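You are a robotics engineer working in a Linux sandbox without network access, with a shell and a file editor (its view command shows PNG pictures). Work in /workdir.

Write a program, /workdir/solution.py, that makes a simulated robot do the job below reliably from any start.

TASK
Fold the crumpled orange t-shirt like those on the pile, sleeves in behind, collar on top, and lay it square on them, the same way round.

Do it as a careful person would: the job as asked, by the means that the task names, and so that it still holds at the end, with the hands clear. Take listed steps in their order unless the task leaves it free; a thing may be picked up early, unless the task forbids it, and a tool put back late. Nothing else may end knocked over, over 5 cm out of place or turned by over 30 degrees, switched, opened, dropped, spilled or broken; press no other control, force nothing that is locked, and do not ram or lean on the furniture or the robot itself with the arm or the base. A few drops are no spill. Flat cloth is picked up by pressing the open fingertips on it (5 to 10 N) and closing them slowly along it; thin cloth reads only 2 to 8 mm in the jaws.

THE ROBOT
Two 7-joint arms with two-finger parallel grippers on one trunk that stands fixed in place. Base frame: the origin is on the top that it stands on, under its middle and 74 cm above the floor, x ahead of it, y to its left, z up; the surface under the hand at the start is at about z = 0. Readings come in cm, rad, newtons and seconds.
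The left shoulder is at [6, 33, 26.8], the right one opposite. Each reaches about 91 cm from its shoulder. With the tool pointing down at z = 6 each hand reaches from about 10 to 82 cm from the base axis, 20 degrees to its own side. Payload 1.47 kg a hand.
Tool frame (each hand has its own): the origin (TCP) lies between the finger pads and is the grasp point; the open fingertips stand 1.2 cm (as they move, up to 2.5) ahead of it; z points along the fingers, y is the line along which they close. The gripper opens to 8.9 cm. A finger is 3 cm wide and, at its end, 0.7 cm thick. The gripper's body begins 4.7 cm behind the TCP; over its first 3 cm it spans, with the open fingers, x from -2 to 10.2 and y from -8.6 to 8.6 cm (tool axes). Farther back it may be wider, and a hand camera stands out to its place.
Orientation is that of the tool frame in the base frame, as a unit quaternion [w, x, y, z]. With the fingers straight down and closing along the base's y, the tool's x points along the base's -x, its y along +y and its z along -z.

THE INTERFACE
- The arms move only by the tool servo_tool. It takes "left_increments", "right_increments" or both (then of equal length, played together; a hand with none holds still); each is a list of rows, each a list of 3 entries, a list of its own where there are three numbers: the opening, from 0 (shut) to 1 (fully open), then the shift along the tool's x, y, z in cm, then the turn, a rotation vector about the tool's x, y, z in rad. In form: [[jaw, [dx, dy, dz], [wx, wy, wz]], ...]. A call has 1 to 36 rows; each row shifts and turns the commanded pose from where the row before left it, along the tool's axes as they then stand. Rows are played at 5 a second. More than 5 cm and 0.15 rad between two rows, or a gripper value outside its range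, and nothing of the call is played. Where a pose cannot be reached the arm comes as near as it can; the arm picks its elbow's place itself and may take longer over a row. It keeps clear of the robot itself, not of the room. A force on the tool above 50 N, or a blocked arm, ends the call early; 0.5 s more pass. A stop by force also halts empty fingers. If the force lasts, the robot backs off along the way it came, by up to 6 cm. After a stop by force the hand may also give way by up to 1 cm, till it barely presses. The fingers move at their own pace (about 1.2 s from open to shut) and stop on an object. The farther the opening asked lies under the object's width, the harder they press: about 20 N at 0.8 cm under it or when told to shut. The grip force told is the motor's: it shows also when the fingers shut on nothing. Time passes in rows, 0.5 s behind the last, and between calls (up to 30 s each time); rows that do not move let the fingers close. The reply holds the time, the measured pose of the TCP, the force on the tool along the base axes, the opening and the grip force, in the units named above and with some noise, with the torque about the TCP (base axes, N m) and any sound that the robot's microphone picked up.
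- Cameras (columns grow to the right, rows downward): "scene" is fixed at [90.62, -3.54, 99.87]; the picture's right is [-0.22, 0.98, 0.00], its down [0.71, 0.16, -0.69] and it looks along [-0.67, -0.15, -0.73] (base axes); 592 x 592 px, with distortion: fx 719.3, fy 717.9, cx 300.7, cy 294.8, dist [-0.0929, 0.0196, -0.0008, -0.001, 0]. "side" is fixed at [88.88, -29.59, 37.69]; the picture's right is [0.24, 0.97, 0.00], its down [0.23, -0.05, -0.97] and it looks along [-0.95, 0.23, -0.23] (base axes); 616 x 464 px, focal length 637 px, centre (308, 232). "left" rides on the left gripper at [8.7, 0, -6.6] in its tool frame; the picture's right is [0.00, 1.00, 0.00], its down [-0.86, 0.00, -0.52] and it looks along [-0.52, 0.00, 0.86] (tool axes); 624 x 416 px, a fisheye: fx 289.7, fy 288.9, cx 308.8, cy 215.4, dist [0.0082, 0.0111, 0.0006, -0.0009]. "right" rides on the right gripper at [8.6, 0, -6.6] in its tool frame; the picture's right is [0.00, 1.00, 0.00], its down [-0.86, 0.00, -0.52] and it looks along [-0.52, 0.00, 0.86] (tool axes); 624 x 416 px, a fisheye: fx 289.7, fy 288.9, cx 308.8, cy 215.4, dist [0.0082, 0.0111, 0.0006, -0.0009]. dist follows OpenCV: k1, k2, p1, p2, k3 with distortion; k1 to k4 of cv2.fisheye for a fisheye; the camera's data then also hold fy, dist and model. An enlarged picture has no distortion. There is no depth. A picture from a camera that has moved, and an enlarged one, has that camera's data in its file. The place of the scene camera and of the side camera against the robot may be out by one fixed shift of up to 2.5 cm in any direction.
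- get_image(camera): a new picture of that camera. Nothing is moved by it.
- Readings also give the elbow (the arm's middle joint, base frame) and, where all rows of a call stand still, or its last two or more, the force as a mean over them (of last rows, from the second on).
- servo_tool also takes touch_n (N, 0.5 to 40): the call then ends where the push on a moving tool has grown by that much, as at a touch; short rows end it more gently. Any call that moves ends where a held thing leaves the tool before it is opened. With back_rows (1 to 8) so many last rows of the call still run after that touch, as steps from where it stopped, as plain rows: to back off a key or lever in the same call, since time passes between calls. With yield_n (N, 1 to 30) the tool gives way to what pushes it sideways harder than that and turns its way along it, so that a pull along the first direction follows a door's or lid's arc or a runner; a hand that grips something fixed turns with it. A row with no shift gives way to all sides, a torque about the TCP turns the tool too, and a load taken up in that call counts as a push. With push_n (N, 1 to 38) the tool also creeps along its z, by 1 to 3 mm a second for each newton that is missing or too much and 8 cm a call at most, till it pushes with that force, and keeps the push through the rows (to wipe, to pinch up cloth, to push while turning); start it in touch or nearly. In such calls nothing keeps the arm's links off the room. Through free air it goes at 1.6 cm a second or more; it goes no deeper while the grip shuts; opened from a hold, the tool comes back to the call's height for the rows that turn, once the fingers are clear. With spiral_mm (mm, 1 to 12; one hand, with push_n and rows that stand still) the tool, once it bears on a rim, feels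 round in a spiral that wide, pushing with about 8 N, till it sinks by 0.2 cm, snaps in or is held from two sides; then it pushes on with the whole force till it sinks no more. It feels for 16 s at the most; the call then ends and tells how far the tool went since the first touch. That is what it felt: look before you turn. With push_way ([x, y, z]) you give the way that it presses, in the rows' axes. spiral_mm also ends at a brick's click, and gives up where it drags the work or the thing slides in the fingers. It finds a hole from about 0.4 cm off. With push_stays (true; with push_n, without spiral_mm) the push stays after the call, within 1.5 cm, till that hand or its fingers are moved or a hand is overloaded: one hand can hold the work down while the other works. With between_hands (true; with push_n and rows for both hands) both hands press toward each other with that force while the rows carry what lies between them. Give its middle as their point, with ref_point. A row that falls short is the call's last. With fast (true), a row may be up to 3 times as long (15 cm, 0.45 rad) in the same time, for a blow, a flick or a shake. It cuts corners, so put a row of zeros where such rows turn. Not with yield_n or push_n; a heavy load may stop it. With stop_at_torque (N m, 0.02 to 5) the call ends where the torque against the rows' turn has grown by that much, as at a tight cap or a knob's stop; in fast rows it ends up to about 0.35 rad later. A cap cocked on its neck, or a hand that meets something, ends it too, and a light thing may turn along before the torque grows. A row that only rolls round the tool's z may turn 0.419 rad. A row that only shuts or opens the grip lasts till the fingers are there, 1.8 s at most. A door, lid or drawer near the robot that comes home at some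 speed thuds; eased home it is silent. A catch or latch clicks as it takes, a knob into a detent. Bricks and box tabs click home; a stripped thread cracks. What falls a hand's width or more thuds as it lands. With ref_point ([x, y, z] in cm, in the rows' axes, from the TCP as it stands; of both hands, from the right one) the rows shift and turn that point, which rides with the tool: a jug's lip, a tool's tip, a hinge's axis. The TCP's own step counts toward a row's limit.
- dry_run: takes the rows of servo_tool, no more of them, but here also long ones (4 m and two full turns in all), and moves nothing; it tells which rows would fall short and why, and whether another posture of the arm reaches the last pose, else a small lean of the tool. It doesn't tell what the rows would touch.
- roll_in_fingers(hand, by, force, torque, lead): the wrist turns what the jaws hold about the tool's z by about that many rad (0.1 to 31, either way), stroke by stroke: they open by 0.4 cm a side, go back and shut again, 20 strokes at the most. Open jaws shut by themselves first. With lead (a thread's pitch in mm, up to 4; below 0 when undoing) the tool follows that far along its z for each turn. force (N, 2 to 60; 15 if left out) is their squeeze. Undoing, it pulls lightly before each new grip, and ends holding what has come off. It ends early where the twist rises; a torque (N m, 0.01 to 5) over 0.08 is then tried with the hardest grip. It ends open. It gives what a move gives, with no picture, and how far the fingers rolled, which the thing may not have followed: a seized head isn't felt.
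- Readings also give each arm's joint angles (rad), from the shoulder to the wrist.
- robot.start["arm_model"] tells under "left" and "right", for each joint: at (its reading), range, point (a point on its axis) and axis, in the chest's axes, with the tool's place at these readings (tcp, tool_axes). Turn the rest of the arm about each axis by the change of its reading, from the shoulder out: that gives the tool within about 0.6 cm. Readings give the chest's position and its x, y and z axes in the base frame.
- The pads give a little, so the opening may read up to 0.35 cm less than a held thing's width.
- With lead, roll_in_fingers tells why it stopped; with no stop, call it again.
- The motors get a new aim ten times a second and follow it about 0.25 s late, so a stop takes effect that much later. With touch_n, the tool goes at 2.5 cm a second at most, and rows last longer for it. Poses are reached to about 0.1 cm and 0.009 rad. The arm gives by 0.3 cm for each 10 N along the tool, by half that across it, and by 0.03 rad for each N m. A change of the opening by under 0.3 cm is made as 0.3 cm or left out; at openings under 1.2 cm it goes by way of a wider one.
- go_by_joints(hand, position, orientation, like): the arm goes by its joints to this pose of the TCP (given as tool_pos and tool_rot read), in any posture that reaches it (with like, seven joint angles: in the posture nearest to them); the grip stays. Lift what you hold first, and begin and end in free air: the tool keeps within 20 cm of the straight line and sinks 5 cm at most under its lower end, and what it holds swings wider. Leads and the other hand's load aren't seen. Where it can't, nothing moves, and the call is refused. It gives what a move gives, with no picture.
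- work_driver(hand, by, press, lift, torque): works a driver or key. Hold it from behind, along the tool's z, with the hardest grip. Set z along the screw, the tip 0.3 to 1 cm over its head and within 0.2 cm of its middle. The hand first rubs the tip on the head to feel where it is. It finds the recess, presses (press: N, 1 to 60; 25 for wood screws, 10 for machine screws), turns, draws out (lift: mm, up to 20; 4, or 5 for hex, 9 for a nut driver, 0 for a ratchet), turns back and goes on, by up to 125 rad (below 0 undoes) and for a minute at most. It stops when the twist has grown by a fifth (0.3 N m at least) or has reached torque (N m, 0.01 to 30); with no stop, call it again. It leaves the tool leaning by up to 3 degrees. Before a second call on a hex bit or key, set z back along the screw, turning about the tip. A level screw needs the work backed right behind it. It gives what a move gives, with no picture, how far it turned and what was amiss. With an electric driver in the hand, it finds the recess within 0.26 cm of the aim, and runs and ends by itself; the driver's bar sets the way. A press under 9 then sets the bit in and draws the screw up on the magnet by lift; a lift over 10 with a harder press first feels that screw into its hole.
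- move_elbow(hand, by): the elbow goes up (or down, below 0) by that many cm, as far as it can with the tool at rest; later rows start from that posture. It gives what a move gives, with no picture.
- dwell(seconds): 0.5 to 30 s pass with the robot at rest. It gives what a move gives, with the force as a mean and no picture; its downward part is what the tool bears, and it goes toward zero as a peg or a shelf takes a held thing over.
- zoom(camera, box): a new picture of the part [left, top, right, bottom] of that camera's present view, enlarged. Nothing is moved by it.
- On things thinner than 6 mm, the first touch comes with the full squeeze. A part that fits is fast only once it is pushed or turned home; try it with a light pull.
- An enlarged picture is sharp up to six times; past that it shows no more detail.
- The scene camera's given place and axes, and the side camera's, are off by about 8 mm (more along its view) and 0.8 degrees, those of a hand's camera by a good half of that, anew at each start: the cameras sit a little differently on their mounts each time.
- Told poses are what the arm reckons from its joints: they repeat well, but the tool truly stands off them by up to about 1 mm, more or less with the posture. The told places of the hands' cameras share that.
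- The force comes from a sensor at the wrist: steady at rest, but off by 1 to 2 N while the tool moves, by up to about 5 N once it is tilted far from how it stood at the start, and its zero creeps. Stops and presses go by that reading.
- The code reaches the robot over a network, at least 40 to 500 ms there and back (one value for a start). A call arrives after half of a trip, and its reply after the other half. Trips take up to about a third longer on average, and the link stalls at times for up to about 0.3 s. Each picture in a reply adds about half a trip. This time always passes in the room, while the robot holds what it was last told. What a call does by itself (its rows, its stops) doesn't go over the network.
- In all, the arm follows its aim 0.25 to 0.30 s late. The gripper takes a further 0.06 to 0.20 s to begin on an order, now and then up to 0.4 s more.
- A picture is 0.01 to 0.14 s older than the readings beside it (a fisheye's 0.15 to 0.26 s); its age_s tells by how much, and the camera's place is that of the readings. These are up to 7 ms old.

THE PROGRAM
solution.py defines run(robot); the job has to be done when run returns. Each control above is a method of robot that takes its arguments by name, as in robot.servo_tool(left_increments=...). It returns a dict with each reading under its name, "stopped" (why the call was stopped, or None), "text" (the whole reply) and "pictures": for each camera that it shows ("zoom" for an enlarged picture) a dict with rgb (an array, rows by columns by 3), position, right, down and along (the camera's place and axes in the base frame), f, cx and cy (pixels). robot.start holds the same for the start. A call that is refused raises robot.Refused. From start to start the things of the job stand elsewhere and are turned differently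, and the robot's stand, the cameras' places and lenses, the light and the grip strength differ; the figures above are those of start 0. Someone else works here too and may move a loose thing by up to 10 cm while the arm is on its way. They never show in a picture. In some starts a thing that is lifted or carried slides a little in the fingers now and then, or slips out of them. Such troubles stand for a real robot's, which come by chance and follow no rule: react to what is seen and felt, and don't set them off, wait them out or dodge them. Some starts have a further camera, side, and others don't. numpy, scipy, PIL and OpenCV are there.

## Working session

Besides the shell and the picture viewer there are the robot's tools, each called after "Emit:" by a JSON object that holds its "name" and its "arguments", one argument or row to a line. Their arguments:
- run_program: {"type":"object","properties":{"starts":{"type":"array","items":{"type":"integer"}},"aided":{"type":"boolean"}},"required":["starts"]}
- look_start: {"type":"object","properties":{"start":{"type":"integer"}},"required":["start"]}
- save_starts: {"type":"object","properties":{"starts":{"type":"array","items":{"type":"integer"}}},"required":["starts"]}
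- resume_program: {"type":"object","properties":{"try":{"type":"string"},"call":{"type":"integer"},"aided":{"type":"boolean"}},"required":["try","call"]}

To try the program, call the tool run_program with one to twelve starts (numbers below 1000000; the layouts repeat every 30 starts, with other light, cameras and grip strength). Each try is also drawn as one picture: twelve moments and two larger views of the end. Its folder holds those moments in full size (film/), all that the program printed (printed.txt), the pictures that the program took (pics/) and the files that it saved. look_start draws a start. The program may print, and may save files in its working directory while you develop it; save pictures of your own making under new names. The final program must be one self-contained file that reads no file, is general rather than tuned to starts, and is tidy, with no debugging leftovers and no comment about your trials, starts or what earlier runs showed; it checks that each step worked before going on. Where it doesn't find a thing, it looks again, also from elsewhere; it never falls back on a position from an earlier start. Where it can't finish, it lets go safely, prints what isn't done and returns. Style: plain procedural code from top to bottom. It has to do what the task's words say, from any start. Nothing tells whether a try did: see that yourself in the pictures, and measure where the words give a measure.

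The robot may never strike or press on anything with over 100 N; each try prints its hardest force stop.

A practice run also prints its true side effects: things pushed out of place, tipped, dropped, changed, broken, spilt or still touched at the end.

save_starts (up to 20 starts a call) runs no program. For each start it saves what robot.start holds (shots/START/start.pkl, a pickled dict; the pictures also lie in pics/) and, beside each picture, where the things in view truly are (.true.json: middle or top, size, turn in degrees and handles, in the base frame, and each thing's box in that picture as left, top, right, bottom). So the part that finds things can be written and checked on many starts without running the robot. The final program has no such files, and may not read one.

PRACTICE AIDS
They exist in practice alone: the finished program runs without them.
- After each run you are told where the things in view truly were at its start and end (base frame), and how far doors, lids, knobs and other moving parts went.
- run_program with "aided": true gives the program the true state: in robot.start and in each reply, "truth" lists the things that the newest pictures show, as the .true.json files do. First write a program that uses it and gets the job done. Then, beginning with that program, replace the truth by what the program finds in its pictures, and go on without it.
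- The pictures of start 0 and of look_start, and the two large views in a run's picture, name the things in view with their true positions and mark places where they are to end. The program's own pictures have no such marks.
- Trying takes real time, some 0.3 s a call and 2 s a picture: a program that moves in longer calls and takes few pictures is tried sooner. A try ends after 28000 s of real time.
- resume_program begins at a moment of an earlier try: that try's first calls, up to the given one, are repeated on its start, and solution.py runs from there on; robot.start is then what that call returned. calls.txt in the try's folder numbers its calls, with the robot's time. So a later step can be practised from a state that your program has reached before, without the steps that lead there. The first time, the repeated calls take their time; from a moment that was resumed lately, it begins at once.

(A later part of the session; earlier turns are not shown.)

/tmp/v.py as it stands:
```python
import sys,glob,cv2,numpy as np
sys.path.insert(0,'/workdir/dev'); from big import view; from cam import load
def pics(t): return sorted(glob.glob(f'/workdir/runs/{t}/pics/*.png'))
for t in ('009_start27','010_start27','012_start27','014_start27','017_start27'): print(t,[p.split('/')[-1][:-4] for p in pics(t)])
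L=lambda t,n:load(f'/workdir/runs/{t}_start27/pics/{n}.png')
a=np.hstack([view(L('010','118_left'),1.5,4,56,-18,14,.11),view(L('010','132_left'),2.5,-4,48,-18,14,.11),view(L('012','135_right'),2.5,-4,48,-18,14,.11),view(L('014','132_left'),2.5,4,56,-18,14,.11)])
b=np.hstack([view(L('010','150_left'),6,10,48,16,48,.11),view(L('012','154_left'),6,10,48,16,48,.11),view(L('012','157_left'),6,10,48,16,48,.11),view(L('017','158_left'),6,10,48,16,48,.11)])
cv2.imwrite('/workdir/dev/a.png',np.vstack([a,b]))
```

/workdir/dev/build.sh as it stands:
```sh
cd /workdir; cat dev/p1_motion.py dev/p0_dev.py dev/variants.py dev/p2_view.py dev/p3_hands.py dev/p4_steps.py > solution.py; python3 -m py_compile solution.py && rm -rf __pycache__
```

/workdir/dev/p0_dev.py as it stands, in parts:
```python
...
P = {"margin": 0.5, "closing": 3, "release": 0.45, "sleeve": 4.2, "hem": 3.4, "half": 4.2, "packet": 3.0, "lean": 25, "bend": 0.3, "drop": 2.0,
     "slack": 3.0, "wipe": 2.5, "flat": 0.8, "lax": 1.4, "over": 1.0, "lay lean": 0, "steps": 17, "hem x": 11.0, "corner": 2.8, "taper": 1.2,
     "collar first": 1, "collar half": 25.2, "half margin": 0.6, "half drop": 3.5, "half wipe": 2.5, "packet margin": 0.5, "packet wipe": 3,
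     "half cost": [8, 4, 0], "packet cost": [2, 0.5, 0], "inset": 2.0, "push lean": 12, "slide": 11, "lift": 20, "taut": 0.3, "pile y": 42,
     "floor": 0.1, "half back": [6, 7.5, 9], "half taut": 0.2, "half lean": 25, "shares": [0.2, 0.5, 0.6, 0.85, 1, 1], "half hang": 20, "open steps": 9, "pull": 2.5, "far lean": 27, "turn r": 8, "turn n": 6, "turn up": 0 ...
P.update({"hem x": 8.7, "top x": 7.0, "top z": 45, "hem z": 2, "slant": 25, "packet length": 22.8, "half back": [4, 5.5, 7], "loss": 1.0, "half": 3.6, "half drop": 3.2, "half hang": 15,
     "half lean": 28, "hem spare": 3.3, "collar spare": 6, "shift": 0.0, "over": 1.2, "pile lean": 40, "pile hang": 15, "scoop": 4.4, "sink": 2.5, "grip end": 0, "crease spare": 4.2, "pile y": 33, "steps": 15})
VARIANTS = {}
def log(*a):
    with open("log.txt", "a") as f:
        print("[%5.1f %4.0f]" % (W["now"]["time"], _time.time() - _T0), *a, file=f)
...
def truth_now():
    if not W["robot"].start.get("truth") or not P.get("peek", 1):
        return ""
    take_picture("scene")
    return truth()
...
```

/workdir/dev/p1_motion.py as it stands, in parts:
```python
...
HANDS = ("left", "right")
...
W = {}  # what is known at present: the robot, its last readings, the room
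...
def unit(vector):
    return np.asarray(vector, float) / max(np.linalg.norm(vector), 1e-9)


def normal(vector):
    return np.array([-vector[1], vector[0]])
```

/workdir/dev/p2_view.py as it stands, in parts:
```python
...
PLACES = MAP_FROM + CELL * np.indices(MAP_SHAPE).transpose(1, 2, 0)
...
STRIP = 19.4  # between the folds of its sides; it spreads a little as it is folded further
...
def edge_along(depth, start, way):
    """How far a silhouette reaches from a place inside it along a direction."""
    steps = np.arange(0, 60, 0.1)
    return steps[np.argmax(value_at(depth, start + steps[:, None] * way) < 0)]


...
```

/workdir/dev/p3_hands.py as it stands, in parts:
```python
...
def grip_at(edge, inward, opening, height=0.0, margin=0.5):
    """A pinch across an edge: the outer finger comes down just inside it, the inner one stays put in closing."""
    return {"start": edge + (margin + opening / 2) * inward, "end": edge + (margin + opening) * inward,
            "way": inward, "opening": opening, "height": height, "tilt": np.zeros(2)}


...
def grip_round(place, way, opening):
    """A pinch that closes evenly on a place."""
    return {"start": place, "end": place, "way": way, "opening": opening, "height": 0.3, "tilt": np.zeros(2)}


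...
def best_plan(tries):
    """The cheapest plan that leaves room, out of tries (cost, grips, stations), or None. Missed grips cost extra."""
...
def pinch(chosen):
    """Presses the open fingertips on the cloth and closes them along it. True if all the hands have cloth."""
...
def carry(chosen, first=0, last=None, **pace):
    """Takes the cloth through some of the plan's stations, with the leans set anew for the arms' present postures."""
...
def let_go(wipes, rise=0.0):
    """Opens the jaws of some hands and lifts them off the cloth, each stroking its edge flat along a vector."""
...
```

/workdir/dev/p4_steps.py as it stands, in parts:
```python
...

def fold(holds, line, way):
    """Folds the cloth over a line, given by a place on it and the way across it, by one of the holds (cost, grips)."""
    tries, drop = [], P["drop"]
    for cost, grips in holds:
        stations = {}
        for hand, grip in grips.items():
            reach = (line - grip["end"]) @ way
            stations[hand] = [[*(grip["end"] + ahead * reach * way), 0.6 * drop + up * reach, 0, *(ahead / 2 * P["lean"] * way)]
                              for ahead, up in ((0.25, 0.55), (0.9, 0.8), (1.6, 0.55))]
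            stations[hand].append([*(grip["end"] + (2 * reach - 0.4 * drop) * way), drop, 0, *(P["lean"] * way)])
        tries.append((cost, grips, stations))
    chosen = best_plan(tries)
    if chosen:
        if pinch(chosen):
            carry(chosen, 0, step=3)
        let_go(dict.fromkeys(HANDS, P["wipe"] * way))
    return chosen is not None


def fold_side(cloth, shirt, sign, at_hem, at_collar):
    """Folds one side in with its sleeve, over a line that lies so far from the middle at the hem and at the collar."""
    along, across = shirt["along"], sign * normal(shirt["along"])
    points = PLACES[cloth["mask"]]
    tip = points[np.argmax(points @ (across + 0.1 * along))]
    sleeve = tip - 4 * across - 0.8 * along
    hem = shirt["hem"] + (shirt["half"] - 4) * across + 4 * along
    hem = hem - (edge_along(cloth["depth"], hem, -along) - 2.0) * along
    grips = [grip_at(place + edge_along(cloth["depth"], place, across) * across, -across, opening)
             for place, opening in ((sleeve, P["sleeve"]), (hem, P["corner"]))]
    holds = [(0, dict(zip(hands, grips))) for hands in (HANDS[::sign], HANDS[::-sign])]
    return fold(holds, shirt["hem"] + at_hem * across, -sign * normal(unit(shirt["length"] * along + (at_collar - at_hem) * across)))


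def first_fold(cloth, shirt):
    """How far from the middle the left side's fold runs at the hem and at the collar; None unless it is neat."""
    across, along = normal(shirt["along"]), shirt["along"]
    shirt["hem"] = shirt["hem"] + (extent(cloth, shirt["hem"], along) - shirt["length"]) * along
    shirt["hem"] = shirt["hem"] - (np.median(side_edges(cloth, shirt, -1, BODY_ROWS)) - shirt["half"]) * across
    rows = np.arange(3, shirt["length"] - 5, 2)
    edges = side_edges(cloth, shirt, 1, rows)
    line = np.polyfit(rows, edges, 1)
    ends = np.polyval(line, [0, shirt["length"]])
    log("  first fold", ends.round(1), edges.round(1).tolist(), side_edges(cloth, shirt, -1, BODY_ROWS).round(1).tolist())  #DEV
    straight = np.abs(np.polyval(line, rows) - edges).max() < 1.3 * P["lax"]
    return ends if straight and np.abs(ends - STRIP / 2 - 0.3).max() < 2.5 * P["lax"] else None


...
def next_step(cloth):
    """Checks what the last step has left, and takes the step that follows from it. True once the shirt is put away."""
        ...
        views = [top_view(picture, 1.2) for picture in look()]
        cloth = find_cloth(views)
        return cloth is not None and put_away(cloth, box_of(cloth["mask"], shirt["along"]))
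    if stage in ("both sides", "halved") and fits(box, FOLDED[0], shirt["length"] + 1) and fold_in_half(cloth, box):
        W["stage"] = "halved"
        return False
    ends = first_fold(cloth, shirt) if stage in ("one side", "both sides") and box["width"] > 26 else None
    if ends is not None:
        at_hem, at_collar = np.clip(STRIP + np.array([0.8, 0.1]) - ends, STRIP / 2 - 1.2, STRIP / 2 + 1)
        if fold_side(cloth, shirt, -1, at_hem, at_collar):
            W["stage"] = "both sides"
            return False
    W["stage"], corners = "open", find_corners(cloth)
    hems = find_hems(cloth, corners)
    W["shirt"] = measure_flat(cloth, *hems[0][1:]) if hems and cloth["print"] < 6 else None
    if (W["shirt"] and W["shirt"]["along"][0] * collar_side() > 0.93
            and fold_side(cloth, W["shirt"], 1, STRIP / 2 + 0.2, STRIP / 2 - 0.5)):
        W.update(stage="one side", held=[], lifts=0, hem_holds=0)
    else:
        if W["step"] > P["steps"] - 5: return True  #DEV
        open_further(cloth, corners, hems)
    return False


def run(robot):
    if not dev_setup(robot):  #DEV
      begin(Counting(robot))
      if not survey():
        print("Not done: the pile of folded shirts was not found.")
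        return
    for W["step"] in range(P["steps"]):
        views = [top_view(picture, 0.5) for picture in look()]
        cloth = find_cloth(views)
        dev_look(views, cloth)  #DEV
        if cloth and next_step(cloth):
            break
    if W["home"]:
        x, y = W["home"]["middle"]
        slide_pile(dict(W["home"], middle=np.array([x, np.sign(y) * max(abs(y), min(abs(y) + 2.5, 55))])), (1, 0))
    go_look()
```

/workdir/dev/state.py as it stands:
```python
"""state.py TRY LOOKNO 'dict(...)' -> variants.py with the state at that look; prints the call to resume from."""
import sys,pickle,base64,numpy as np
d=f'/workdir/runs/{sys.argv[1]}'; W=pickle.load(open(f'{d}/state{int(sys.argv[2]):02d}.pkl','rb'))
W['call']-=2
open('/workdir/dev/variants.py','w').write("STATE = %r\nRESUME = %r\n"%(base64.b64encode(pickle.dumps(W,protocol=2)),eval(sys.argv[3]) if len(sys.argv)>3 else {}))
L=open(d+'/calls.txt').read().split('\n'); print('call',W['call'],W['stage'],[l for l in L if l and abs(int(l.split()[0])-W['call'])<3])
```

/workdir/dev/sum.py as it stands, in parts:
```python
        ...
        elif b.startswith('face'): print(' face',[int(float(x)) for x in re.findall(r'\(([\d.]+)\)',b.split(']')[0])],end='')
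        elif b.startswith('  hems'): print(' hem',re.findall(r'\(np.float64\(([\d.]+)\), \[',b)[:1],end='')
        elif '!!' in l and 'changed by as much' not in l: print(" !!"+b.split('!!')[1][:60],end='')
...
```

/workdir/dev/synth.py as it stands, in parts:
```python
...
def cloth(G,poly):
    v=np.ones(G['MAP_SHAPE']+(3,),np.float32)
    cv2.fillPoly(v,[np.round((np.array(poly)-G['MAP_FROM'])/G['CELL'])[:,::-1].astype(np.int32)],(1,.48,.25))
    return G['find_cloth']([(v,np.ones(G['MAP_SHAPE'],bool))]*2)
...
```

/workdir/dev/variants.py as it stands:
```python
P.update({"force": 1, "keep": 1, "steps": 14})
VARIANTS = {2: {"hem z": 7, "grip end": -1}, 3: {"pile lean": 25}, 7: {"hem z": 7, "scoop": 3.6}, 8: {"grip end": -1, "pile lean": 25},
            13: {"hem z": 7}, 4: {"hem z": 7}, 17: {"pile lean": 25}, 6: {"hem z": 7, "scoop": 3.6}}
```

View /workdir/dev/b.png

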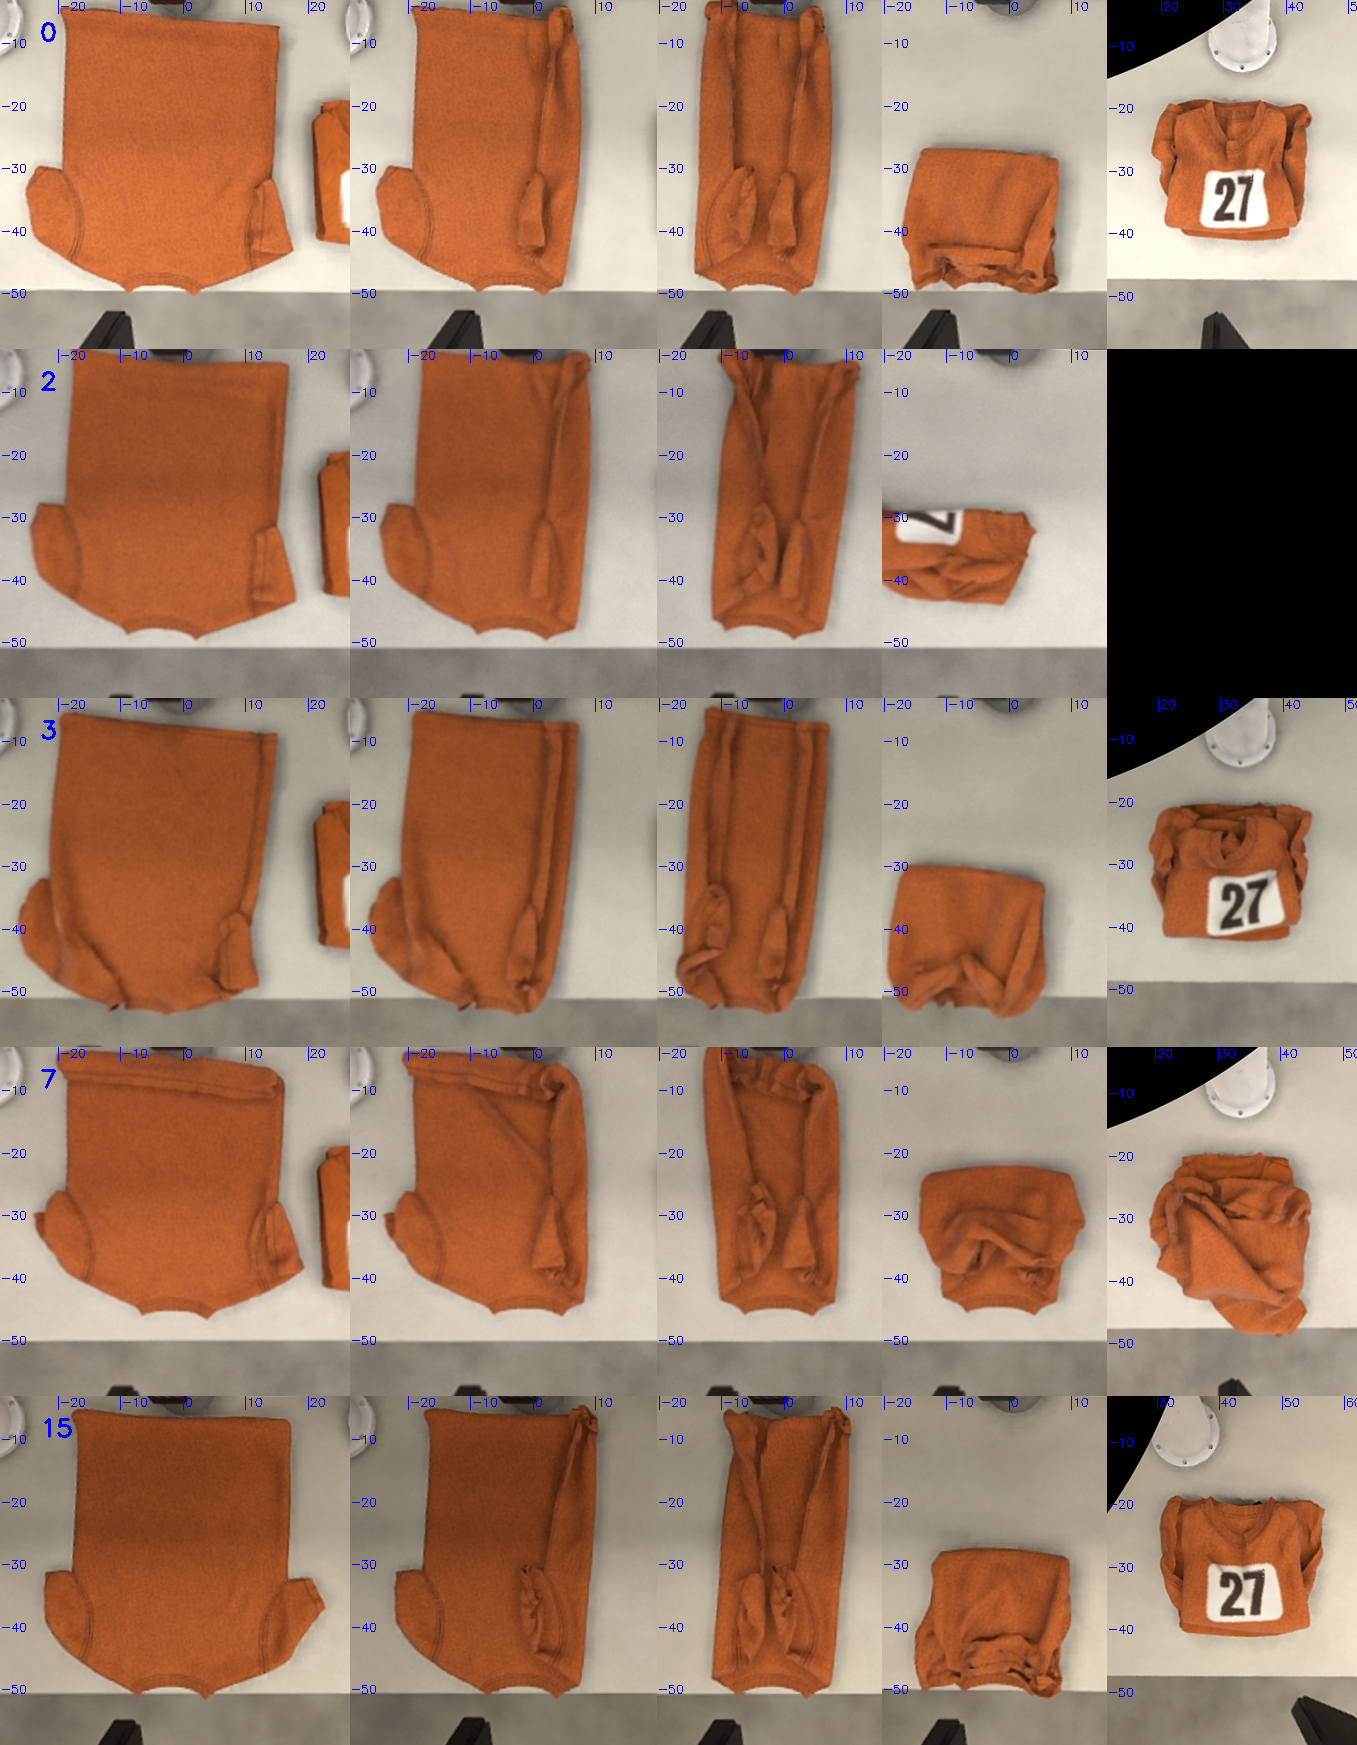

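View /workdir/dev/c.png

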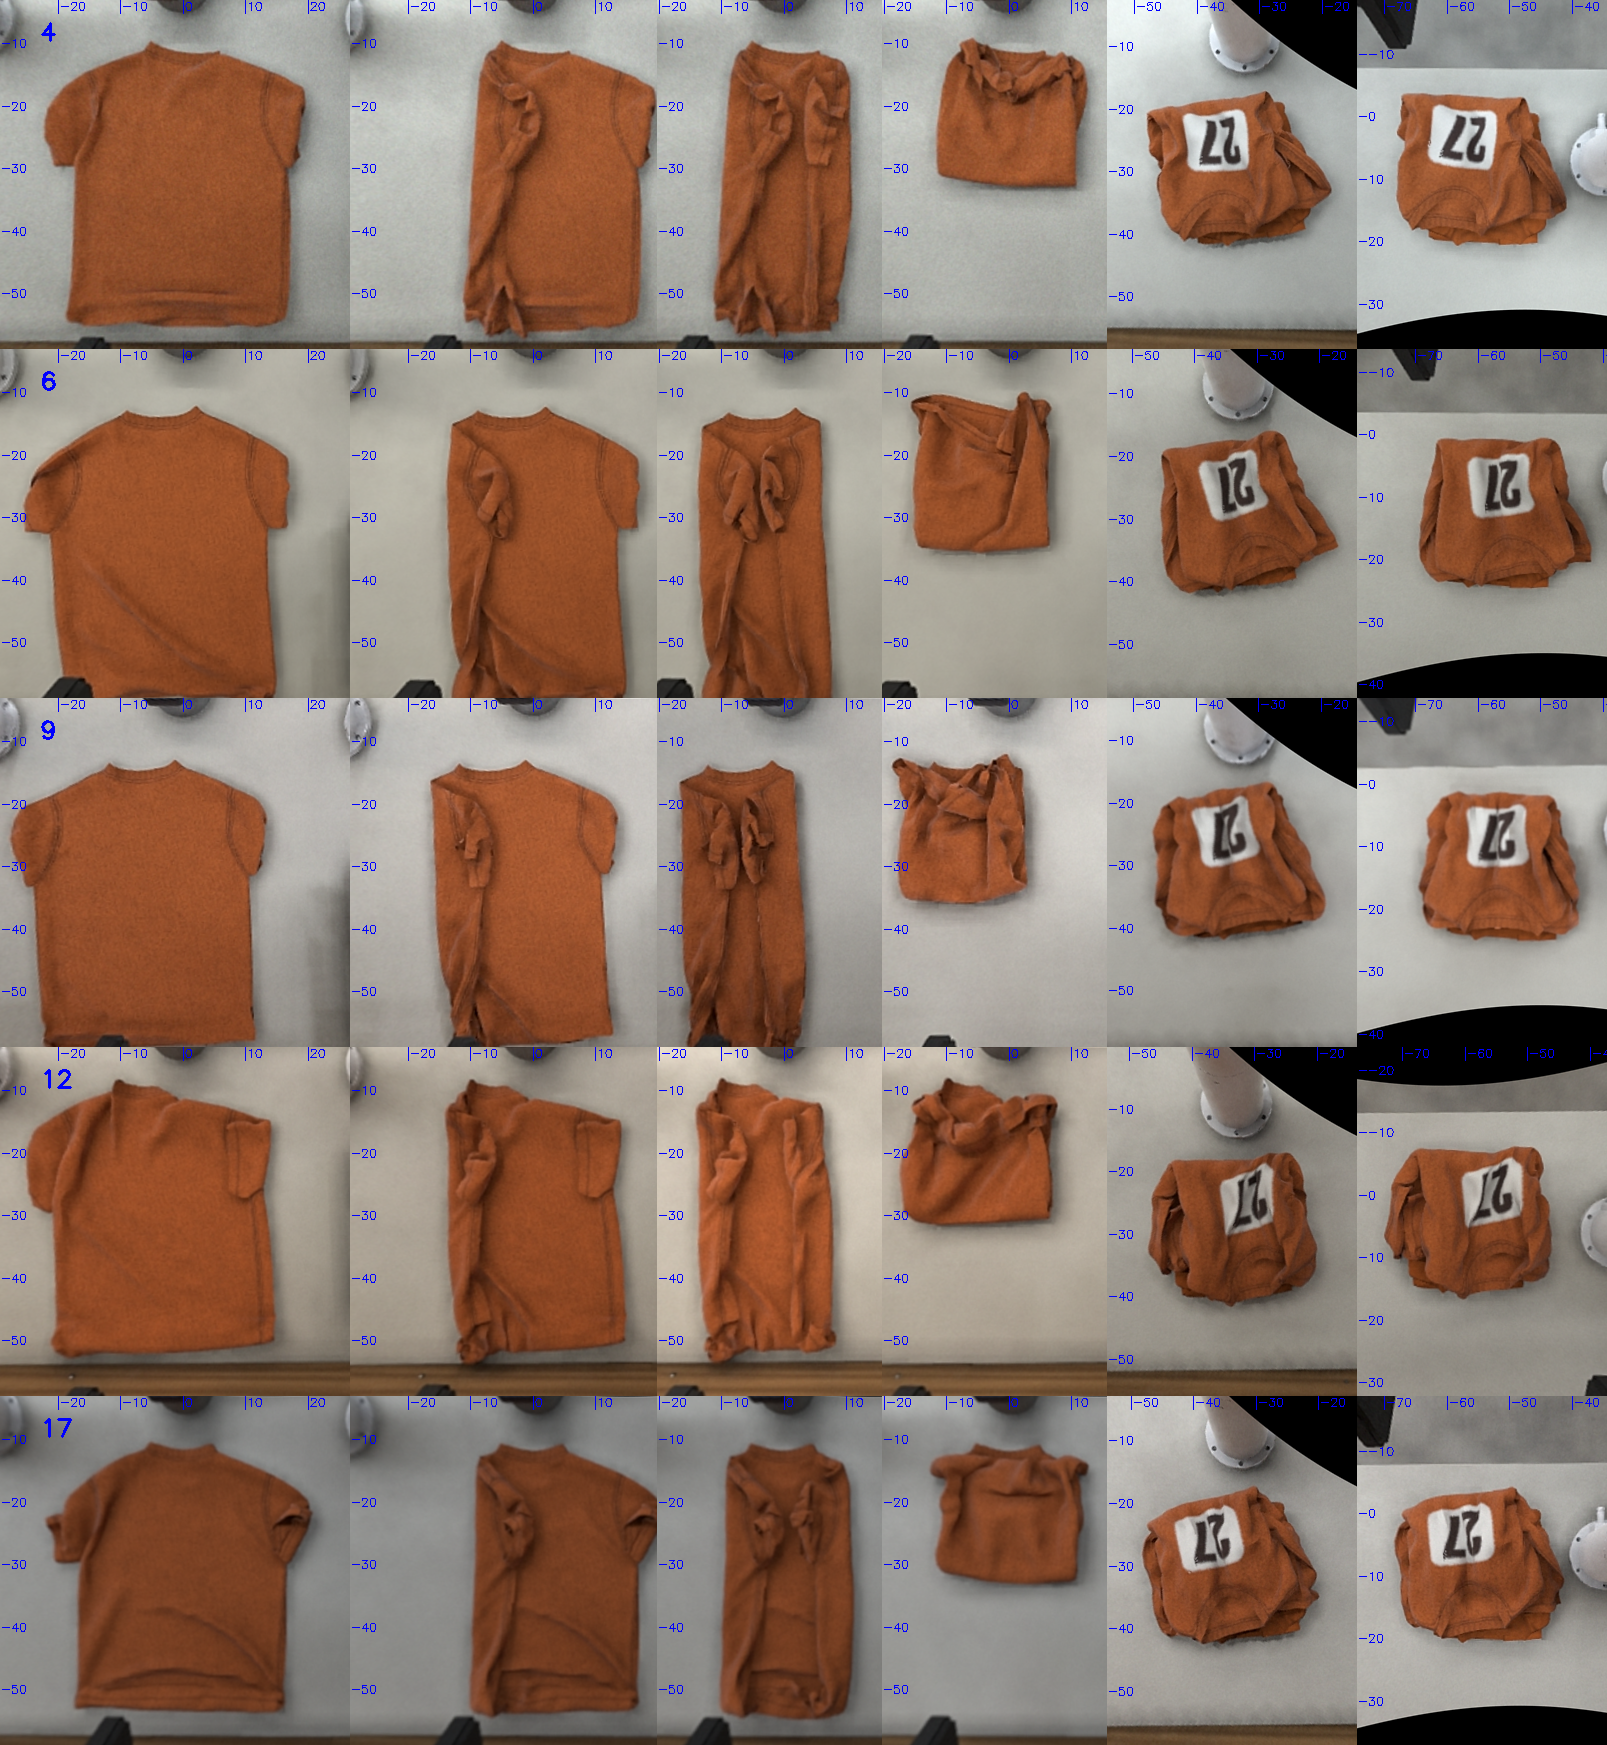

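```bash
cd /workdir; cat > dev/tr.py <<'EOF'
import sys,re,glob,ast,numpy as np
for d in sorted(glob.glob('/workdir/runs/%s_start*'%sys.argv[1])):
    s=d.split('start')[1]
    if sys.argv[2:] and s not in sys.argv[2:]: continue
    L=open(d+'/log.txt').read().split('\n'); ks=[i for i,l in enumerate(L) if 'LOOK' in l]
    one=[i for i in ks if 'one_side' in L[i]]
    first=ks[max(ks.index(one[-1])-1,0)] if one else 0
    print('==',s)
    for l in L[first:]:
        m=re.search(r"\{'own_corners.*\}",l)
        if m:
            t=ast.literal_eval(m.group(0)); c=np.array(t['own_corners']); b=l[l.index(']')+2:]
            w=re.search(r"'width': ([\d.]+), 'length': ([\d.]+), 'fill': ([\d.]+)",l)
            print('  %-22s'%' '.join(b.split('{')[0].split()[:3]),'H',c[0].round(1),c[1].round(1),'apart %.1f'%np.linalg.norm(c[0]-c[1]),'N',t['neck'],'top',t['top_z'],w.groups() if w else '', re.findall(r'call \d+',l))
        elif 'neat?' in l or 'rolls' in l or 'free ' in l or ('!!' in l and 'changed by as much' not in l): print('     ',l[l.index(']')+2:][:150])
EOF
python3 dev/tr.py 030 0 15 6 9 4 17 2 7 | sed 's/np.float64//g; s/array//g' | cut -c1-170
```

```text
== 0
  LOOK 14 open           H [  4.5 -19.4   0.2] [ 9.2 15.   0.8] apart 34.7 N [49.8, -3.3, 0.2] top 2.9 ('43.17', '45.32', '0.79') ['call 122']
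  LOOK 15 one_side       H [  4.1 -19.2   0.2] [6.4 6.8 4. ] apart 26.4 N [49.8, -3.3, 0.2] top 4.9 ('32.51', '46.44', '0.8') ['call 132']
  LOOK 16 both_sides     H [ 2.8 -8.   2.5] [6.4 6.9 4. ] apart 15.4 N [49.7, -3.4, 0.2] top 4.9 ('21.43', '47.84', '0.89') ['call 142']
  laid                   H [ 49.  -12.2   0.4] [47.9  5.8  4.9] apart 18.6 N [49.3, -3.2, 0.2] top 5.8  []
  LOOK 17 halved         H [ 49.  -12.2   0.4] [48.7  8.6  2.2] apart 20.9 N [49.3, -3.2, 0.2] top 5.0 ('23.0', '24.85', '0.89') ['call 153']
        free 16.8 of 22.8 turn 1.7357025146484375
        rolls [(-178.0), (182.0)] [([19., 38.]), ([ 20., -34.])]
  over pile              H [43.4 27.9 26.2] [46.  39.4 26.2] apart 11.8 N [49.3, 33.0, 21.1] top 28.5  []
  on pile                H [19.9 23.8  7.5] [24.3 39.   9.8] apart 16.0 N [20.7, 32.6, 8.2] top 10.1  []
  placed                 H [19.7 24.   5.9] [22.5 44.7  4.6] apart 20.9 N [20.4, 32.0, 7.3] top 7.8  []
        neat? growth [-0.2  4.9] edges [0.8 3.2] mark [0.1 0.8] fill 0.85 rise 2.7 turn 4
== 15
  LOOK 11 open           H [  5.3 -17.2   0.2] [ 7.1 16.6  0.2] apart 33.8 N [49.7, -2.0, 0.2] top 3.1 ('44.95', '45.62', '0.76') ['call 83']
  LOOK 12 one_side       H [  5.3 -17.1   0.2] [5.9 8.8 3.2] apart 26.1 N [49.7, -2.0, 0.2] top 3.8 ('30.94', '47.6', '0.82') ['call 93']
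  LOOK 13 both_sides     H [ 4.5 -9.1  0.2] [6.1 9.2 3.2] apart 18.6 N [49.6, -2.1, 0.2] top 3.8 ('20.59', '46.72', '0.88') ['call 103']
  laid                   H [49.8 -7.8  2.3] [49.   6.4  4.2] apart 14.3 N [49.8, -2.1, 0.2] top 5.1  []
  LOOK 14 halved         H [ 50.8 -13.8   0.9] [49.4  8.2  3.1] apart 22.2 N [49.8, -2.1, 0.2] top 5.1 ('23.4', '24.68', '0.86') ['call 113']
        free 17.2 of 23.2 turn 2.9737319946289062
        rolls [(-177.0), (183.0)] [([15., 40.]), ([ 18., -36.])]
  over pile              H [45.  38.7 28.1] [44.9 49.6 29.6] apart 11.0 N [49.6, 43.4, 21.6] top 29.8  []
  on pile                H [19.1 33.7  7.1] [22.9 52.7 10.1] apart 19.6 N [20.2, 43.7, 6.6] top 10.4  []
  placed                 H [18.4 31.2  2.9] [20.5 57.4  0.1] apart 26.4 N [20.2, 43.7, 6.5] top 8.5  []
        neat? growth [-1.4  4.2] edges [-0.1  3.1] mark [0.8 2.4] fill 0.86 rise 3.7 turn 1
== 17
  LOOK 11 open           H [51.4 15.9  0.9] [ 51.  -16.    1.2] apart 31.9 N [10.9, -0.4, 0.5] top 4.6 ('43.21', '43.74', '0.77') ['call 85']
  LOOK 12 one_side       H [51.1 16.3  0.8] [52.7 -4.2  1.6] apart 20.6 N [11.0, -0.4, 0.2] top 4.8 ('30.65', '44.51', '0.84') ['call 94']
  LOOK 13 both_sides     H [51.3  5.1  1.7] [52.7 -4.1  1.6] apart 9.3 N [10.9, -0.5, 0.2] top 4.8 ('21.36', '44.81', '0.92') ['call 104']
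  laid                   H [14.4 11.   0.5] [ 14.5 -10.9   0.3] apart 21.9 N [11.0, -0.5, 0.2] top 5.2  []
  LOOK 14 halved         H [14.6 11.5  0.2] [ 13.6 -10.8   0.3] apart 22.3 N [11.0, -0.5, 0.2] top 5.3 ('22.5', '25.0', '0.85') ['call 116']
        free 18.1 of 22.2 turn 8.130102157592773
        rolls [(-170.0), (186.0)] [([11., 27.]), ([18., -5.])]
  over pile              H [ 44.5 -18.6  10.5] [ 45.  -46.5   9.8] apart 27.9 N [46.1, -32.8, 9.1] top 29.3  []
  on pile                H [ 38.  -18.9   1.8] [ 40.3 -46.1   1. ] apart 27.3 N [41.2, -33.2, 4.8] top 9.7  []
  placed                 H [ 35.8 -19.7   1.7] [ 42.1 -46.2   1. ] apart 27.2 N [41.1, -33.9, 5.1] top 7.9  []
        neat? growth [-0.5  4.4] edges [0.4 2.9] mark [1.4 3.3] fill 0.82 rise 3.5 turn 6
== 2
  LOOK 11 open           H [  4.4 -16.4   0.1] [ 5.9 15.4  0.2] apart 31.8 N [47.8, -4.0, 0.2] top 2.8 ('43.22', '45.15', '0.79') ['call 82']
          !! right hand out of reach, approached as far as the arm can: row 4 (row 4: the arm would meet the robot's body; short by 0.7 cm and 0.017 rad)
          !! stopped in row 4 (right hand): the arm was blocked (arm near the robot's body); the commanded pose is now the measured one
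  LOOK 12 one_side       H [  4.9 -16.4   0.2] [4.8 8.5 2.6] apart 25.0 N [47.8, -4.0, 0.2] top 4.0 ('33.17', '46.64', '0.8') ['call 92']
  LOOK 13 both_sides     H [ 3.7 -8.8  0.2] [ 6.2 11.5  2.6] apart 20.6 N [47.4, -4.5, 0.2] top 3.9 ('22.42', '45.49', '0.84') ['call 101']
  LOOK 14 open           H [ 28.8 -24.5   0.7] [ 37.1 -42.7   1.5] apart 20.0 N [30.3, 2.2, 1.2] top 5.2 ('15.15', '46.17', '0.66') ['call 111']
  stretched 48.416631655546524 H [ 42.1 -19.5  22. ] [ 45.5 -31.2  48. ] apart 28.7 N [44.4, 20.4, 47.5] top 49.8  []
  LOOK 15 open           H [ 28.9 -21.5   0.2] [ 27.6 -32.1   0.5] apart 10.7 N [25.4, 18.1, 2.8] top 4.6 ('12.75', '51.0', '0.64') ['call 124']
  stretched 38.970674850240094 H [40.8 -7.3 25.5] [ 46.  -21.1  46.1] apart 25.3 N [42.9, 27.8, 40.7] top 50.7  []
  LOOK 16 open           H [ 29.7 -10.4   0.2] [ 22.6 -21.1   0.4] apart 12.8 N [24.1, 24.4, 4.8] top 8.3 ('20.23', '44.51', '0.61') ['call 137']
== 4
  LOOK 11 open           H [54.  13.6  0.2] [ 54.4 -15.3   0.2] apart 28.9 N [11.3, 0.4, 0.2] top 3.5 ('42.0', '45.5', '0.82') ['call 84']
  LOOK 12 one_side       H [54.2 13.6  0.2] [55.3 -7.7  0.9] apart 21.3 N [11.3, 0.4, 0.2] top 4.3 ('28.88', '47.02', '0.89') ['call 94']
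  LOOK 13 both_sides     H [54.7  6.2  1.4] [55.2 -7.8  0.9] apart 14.0 N [11.3, 0.2, 0.2] top 4.3 ('20.96', '46.85', '0.9') ['call 105']
  laid                   H [13.3  9.7  2.7] [11.7 -3.4  2.1] apart 13.2 N [11.3, 0.1, 0.2] top 5.5  []
  LOOK 14 halved         H [13.1 10.6  2.9] [11.6 -3.4  2.7] apart 14.1 N [11.3, 0.1, 0.2] top 5.0 ('22.63', '22.77', '0.91') ['call 117']
        free 18.2 of 22.4 turn 17.020526885986328
        rolls [(-161.0), (196.0)] [([10., 27.]), ([21., -5.])]
  over pile              H [ 41.7 -16.4  10.2] [ 43.4 -44.5  10.1] apart 28.2 N [45.9, -35.2, 10.5] top 30.4  []
  on pile                H [ 34.9 -17.8   1.6] [ 38.5 -44.    1.1] apart 26.5 N [40.3, -37.0, 4.8] top 10.6  []
  placed                 H [ 34.2 -18.2   1.1] [ 38.7 -43.9   1.1] apart 26.1 N [40.3, -37.1, 4.7] top 9.1  []
        neat? growth [-1.4  3.7] edges [0.3 2.5] mark [1.5 2. ] fill 0.84 rise 4.1 turn 1
== 6
  LOOK 8 open            H [60.1 14.2  0.8] [ 61.2 -15.7   0.2] apart 29.9 N [14.6, -3.4, 0.3] top 3.2 ('43.05', '46.86', '0.78') ['call 66']
  LOOK 9 one_side        H [60.  14.2  0.8] [ 60.4 -11.7   0.2] apart 25.9 N [14.6, -3.5, 0.4] top 3.5 ('31.28', '48.25', '0.83') ['call 76']
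  LOOK 10 both_sides     H [60.   4.5  3.9] [ 60.4 -11.7   0.2] apart 16.6 N [14.9, -3.5, 0.6] top 3.9 ('20.82', '48.79', '0.89') ['call 86']
  laid                   H [12.5  6.1  0.7] [ 15.  -10.    4.8] apart 16.8 N [14.3, -3.2, 0.2] top 5.3  []
  LOOK 11 halved         H [12.5  6.5  0.9] [ 13.  -14.2   2.7] apart 20.8 N [14.3, -3.2, 0.2] top 5.0 ('21.75', '25.0', '0.91') ['call 98']
        free 20.7 of 24.9 turn 8.580917239189148
        rolls [(-171.0), (164.0)] [([15., 30.]), ([ 21., -37.])]
  over pile              H [ 44.9 -14.9  10.9] [ 47.5 -42.1   8.3] apart 27.4 N [46.0, -25.2, 10.0] top 31.5  []
  on pile                H [ 35.5 -16.2   1.1] [ 42.1 -43.1   1.6] apart 27.7 N [39.2, -28.4, 4.6] top 9.2  []
  placed                 H [ 35.2 -15.7   0.2] [ 42.1 -42.7   1.4] apart 27.9 N [39.2, -28.4, 4.6] top 8.2  []
        neat? growth [-0.2  4.9] edges [1.7 3.9] mark [1.9 0.3] fill 0.81 rise 3.5 turn 1
== 7
  LOOK 13 open           H [  8.1 -19.4   0.9] [10.7 14.7  1.4] apart 34.2 N [45.9, -1.8, 0.2] top 3.7 ('41.79', '43.52', '0.78') ['call 108']
  LOOK 14 one_side       H [  7.3 -20.7   0.7] [11.2  3.9  3. ] apart 25.0 N [45.5, -1.4, 0.2] top 4.5 ('32.77', '41.72', '0.82') ['call 118']
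  LOOK 15 both_sides     H [ 6.5 -6.5  2.7] [11.4  4.6  3. ] apart 12.1 N [45.5, -1.4, 0.2] top 4.5 ('21.75', '44.25', '0.86') ['call 128']
  laid                   H [33.4 -5.   3.3] [33.7  8.1  1.6] apart 13.2 N [45.2, -1.8, 0.2] top 8.1  []
  LOOK 16 halved         H [33.3 -4.9  3.2] [33.7  8.4  1.4] apart 13.4 N [45.2, -1.8, 0.2] top 8.1 ('23.5', '26.25', '0.81') ['call 139']
        free 13.0 of 23.2 turn 1.7357046604156494
        rolls [(-153.0), (182.0)] [([14., 40.]), ([ 17., -39.])]
  over pile              H [44.4 29.8 16.1] [45.3 42.9 17.9] apart 13.3 N [47.1, 22.8, 12.9] top 23.8  []
  on pile                H [26.8 29.2  6.8] [31.  39.6  5.6] apart 11.3 N [35.4, 23.7, 7.3] top 11.2  []
  placed                 H [26.3 29.1  7. ] [31.6 42.1  5.6] apart 14.1 N [36.3, 23.0, 7.0] top 11.8  []
== 9
  LOOK 10 open           H [56.3 10.8  0.2] [ 57.4 -21.8   1.7] apart 32.7 N [13.7, -6.5, 0.2] top 3.0 ('41.69', '46.37', '0.82') ['call 94']
  LOOK 11 one_side       H [56.1 12.   0.2] [ 57.  -12.2   2.8] apart 24.4 N [14.0, -6.7, 0.2] top 3.6 ('30.33', '47.52', '0.83') ['call 103']
  LOOK 12 both_sides     H [57.8 -0.4  3. ] [ 56.6 -14.4   2.8] apart 14.1 N [14.0, -6.8, 0.2] top 3.5 ('19.84', '47.5', '0.9') ['call 112']
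  laid                   H [11.9 -0.3  2.3] [ 17.3 -15.1   5.3] apart 16.0 N [13.5, -6.6, 0.3] top 6.4  []
  LOOK 13 halved         H [11.6  0.4  1.8] [ 14.5 -17.4   1.9] apart 18.0 N [13.5, -6.6, 0.3] top 6.4 ('20.68', '24.01', '0.87') ['call 124']
        free 19.4 of 23.6 turn 7.218637704849243
        rolls [(-174.0), (182.0)] [([10., 28.]), ([18., -5.])]
  over pile              H [ 44.1 -18.   10.3] [ 48.6 -45.7  12.6] apart 28.2 N [46.3, -29.5, 11.3] top 30.7  []
  on pile                H [ 38.1 -19.1   4.1] [ 39.1 -46.7   1.1] apart 27.8 N [39.7, -31.4, 5.6] top 9.5  []
  placed                 H [ 38.2 -19.4   2.9] [ 39.  -46.9   1.1] apart 27.6 N [39.8, -31.4, 5.6] top 8.6  []
        neat? growth [-1.2  3.9] edges [1.3 2.3] mark [2.1 0.7] fill 0.82 rise 3.7 turn 0
```

```bash
cd /workdir; cp dev/p4_steps.py dev/p4_030.py; cp dev/p3_hands.py dev/p3_030.py; python3 - <<'EOF'
s=open('dev/p4_steps.py').read()
a=s.index('def fold(holds'); b=s.index('def first_fold')
s=s[:a]+'''def fold(holds, line, way):
    """Folds the cloth over a line, given by a place on it and the way across it, by one of the holds (cost, grips)."""
    tries, drop = [], P["drop"]
    for cost, grips in holds:
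        stations = {}
        for hand, grip in grips.items():
            reach = (line - grip["end"]) @ way - grip["short"]
            stations[hand] = [[*(grip["end"] + ahead * reach * way), 0.6 * drop + up * reach, ahead / 2 * grip["roll"], *(ahead / 2 * P["lean"] * way)]
                              for ahead, up in ((0.25, 0.55), (0.9, 0.8), (1.6, 0.55))]
            stations[hand].append([*(grip["end"] + (2 * reach - 0.4 * drop) * way), drop, grip["roll"], *(P["lean"] * way)])
        tries.append((cost, grips, stations))
    chosen = best_plan(tries)
    if chosen:
        if pinch(chosen):
            carry(chosen, 0, step=3)
            log("laid", truth_now())  #DEV
        let_go({hand: grip["wipe"] for hand, grip in chosen["grips"].items()})
    return chosen is not None


def fold_side(cloth, shirt, sign, at_hem, at_collar):
    """Folds one side in with its sleeve, over a line that lies so far from the middle at the hem and at the collar."""
    P.update(P.get("by side", {}).get(sign, {}))  #DEV
    along, across = shirt["along"], sign * normal(shirt["along"])
    points = PLACES[cloth["mask"]]
    tip = points[np.argmax(points @ (across + 0.1 * along))]
    sleeve = tip - 4 * across - 0.8 * along
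    sleeve = sleeve + edge_along(cloth["depth"], sleeve, across) * across
    hem = shirt["hem"] + (shirt["half"] - 4) * across + 4 * along
    hem = hem - (edge_along(cloth["depth"], hem, -along) - 2.0) * along
    hem = hem + edge_along(cloth["depth"], hem, across) * across
    if P["kind"] == "edge":
        grips = [dict(grip_at(place, -across, opening, 0, P["margin"]), short=0, roll=0, wipe=-P["wipe"] * across)
                 for place, opening in ((sleeve, P["sleeve"]), (hem, P["corner"]))]
    else:
        grips = [dict(grip_round(sleeve - P["sleeve inset"] * across, along, P["sleeve"]), short=P["short"], roll=0, wipe=-P["wipe"] * across),
                 dict(grip_at(hem - 2 * along - P["corner inset"] * across, along, P["corner"]), short=P["short"], roll=0, wipe=-P["wipe"] * (across + P["hem wipe"] * along))]
    holds = [(0, dict(zip(hands, grips))) for hands in (HANDS[::sign], HANDS[::-sign])]
    return fold(holds, shirt["hem"] + at_hem * across, -sign * normal(unit(shirt["length"] * along + (at_collar - at_hem) * across)))


'''+s[b:]
s=s.replace('''np.clip(STRIP + np.array([0.8, 0.1]) - ends, STRIP / 2 - 1.2, STRIP / 2 + 1)''','''np.clip(2 * np.array(P["lines"]) + 0.4 - ends, np.array(P["lines"]) - 1, np.array(P["lines"]) + 1)''')
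s=s.replace('''1, STRIP / 2 + 0.2, STRIP / 2 - 0.5)''','''1, *P["lines"])''')
s=s.replace('''np.abs(ends - STRIP / 2 - 0.3).max() < 2.5''','''np.abs(ends - P["lines"] - 0.4).max() < 2.5''')
s=s.replace('''        if cloth and next_step(cloth):
''','''        if W["stage"] == P.get("stop"): return  #DEV
        if cloth and next_step(cloth):
''')
open('dev/p4_steps.py','w').write(s)
s=open('dev/p0_dev.py').read()
s=s.replace('"grip end": 0,','"grip end": 1, "kind": "along", "lines": (8.4, 9.6), "short": 0.7, "sleeve inset": 1.3, "corner inset": 0.9, "hem wipe": 0.6,')
open('dev/p0_dev.py','w').write(s)
EOF
python3 dev/state.py 030_start15 11 '{"force":1,"keep":1,"stop":"both sides","by side":{1:{"kind":"along","corner":3.2,"sleeve":3.6,"lean":40},-1:{"kind":"edge","corner":1.9,"sleeve":2.6,"lean":40,"wipe":4,"margin":0.3}}}'; sh dev/build.sh; PP='{"kind":"along","corner":3.2,"sleeve":3.6,"lean":40}' ; cp dev/variants.py /tmp/v.py; echo > dev/variants.py; sh dev/build.sh; PP=$PP python3 dev/synth.py f A42 B58 | cut -c1-150; cp /tmp/v.py dev/variants.py; sh dev/build.sh
```

```text
call 81 open ['79 148.3 s servo_tool', '80 151.3 s go_by_joints', '81 152.5 s go_by_joints', '82 152.6 s get_image', '83 152.7 s get_image']
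A42 (np.float64(-45.0), np.float64(30.5))
  hem [5.7 0. ] along [1. 0.]
        plan ['left', 'right'] room 2.4 cost 1.4 it1 bend 1.9  tilts [0, 6]
        plan release 0.4 it2 bend 3.7 Rmast 0.4@2
   fold0 False one side cpu 0.9 sim 14.9 miss 0.3 q6 0.26 q3 1.2
        first fold [10.2 10.5] [10.2, 10.2, 10.2, 10.2, 10.4, 10.4, 10.4, 10.4, 10.4, 10.3, 10.3, 10.3, 10.3, 10.3, 10.3, 10.5, 10.5, 10.5, 10.5] [16.
        plan ['right', 'left'] room 0.7 cost 5.6 it8 bend 9.9 Lmast 1.3@2 Lwalls 0.7@0 = 2.2@1 tilts [1, 6]
        plan ['left', 'right'] room 2.2 cost 3.1 it8 bend 8.2 = 2.2@1 tilts [1, 21]
   fold1 False both sides cpu 5.2 sim 19.5 miss 0.5 q6 0.63 q3 2.3
        plan ['left', 'right'] room 2.4 cost 5.6 it2 bend 4.1  tilts [13, 17]
   fold2 False halved cpu 0.9 sim 18.9 miss 0.0 q6 0.33 q3 0.6
B58 (np.float64(-40.5), np.float64(26.2))
  hem [54.8  0. ] along [-1.  0.]
        plan ['left', 'right'] room 1.0 cost 4.1 it0 bend 0.0 Rwalls 1.0@1 tilts [0, 0]
        plan ['right', 'left'] room 1.0 cost 4.5 it2 bend 2.0 Lwalls 1.0@2 tilts [18, 0]
   fold0 False one side cpu 7.4 sim 15.1 miss 0.0 q6 0.25 q3 0.7
        first fold [10.1 10.7] [10.2, 10.2, 10.2, 10.2, 10.4, 10.4, 10.4, 10.4, 10.4, 10.4, 10.4, 10.4, 10.4, 10.4, 10.4, 10.7, 10.7, 10.7, 10.7] [16.
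        plan ['right', 'left'] room 1.0 cost 4.2 it1 bend 1.0 Lwalls 1.0@2 = 2.0@1 tilts [8, 0]
        plan ['left', 'right'] room 1.0 cost 4.5 it8 bend 3.2 Rwalls 1.0@2 tilts [18, 0]
   fold1 False both sides cpu 7.5 sim 15.9 miss 0.0 q6 0.33 q3 0.8
        plan ['left', 'right'] room 0.5 cost 9.6 it1 bend 2.9 Ljoints 1.3@3 Lwalls 0.7@3 Rjoints 1.2@3 Rself 0.7@7 Rwalls 0.5@3 tilts [13, 12]
        plan ['left', 'right'] room 1.4 cost 9.3 it4 bend 4.9 Lreach 2.1@1 Lwalls 2.2@3 Rjoints 1.4@3 Rwalls 2.0@3 tilts [13, 12]
        plan ['left', 'right'] room 0.7 cost 10.8 it1 bend 2.7 Ljoints 1.0@3 Lwalls 0.7@3 Rjoints 1.0@3 Rwalls 0.7@3 = 2.0@5 tilts [12, 13]
        plan ['left', 'right'] room 0.7 cost 11.3 it2 bend 4.1 Ljoints 1.8@3 Lwalls 0.9@3 Rjoints 0.7@3 Rwalls 1.0@3 tilts [14, 14]
        plan ['left', 'right'] room 1.0 cost 11.0 it4 bend 8.1 Ljoints 1.3@3 Lwalls 1.8@3 Rjoints 1.7@2 Rwalls 1.0@3 tilts [18, 15]
        plan ['left', 'right'] room 2.2 cost 8.9 it8 bend 2.9  tilts [9, 6]
        plan ['left', 'right'] room 1.2 cost 11.0 it1 bend 1.5 Ljoints 2.0@3 Lwalls 1.2@3 Rjoints 2.0@3 Rwalls 1.2@3 = 1.5@5 tilts [8, 7]
   fold2 False halved cpu 16.2 sim 20.3 miss 0.0 q6 0.29 q3 2.2
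```

```bash
cd /workdir; python3 dev/state.py 030_start15 11 '{"force":1,"keep":1,"steps":4,"stop":"both sides","by side":{1:{"kind":"along","corner":3.2,"sleeve":3.6,"lean":40},-1:{"kind":"edge","corner":1.9,"sleeve":2.6,"lean":40,"wipe":4,"margin":0.3}}}'; sh dev/build.sh
```

```text
call 81 open ['79 148.3 s servo_tool', '80 151.3 s go_by_joints', '81 152.5 s go_by_joints', '82 152.6 s get_image', '83 152.7 s get_image']
```

Emit:
{"name": "resume_program", "arguments": {
  "try": "030_start15",
  "call": 81,
  "aided": true
}}

```text
start 15: the program ran to its end; ended at 179 s after 16 calls; force stops 0; side effects: none; picture: runs/031_start15/film.png
truly, at the start (base frame, cm): orange t-shirt middle [18.7, 1.5, 2.6], its own corners (two of the hem, then the upper outer ends) [[23.3, 5.4, 0.6], [22.2, 0.1, 0.2], [16.8, 4.4, 0.1], [23.2, -12.4, 0.7]], the middle of its top edge [16.0, -3.3, 0.2], 20% lying open; folded orange t-shirt middle [30.7, 42.1, 3.1], turned 91.0 degrees; folded orange t-shirt middle [31.0, 41.7, 1.0], turned 89.0 degrees
truly, at the end (base frame, cm): orange t-shirt middle [28.2, -6.1, 0.8], its own corners (two of the hem, then the upper outer ends) [[5.9, -18.0, 0.2], [8.8, 0.9, 1.8], [35.1, -1.9, 1.3], [34.4, -21.5, 0.2]], the middle of its top edge [49.8, -2.0, 0.2], 60% lying open
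```

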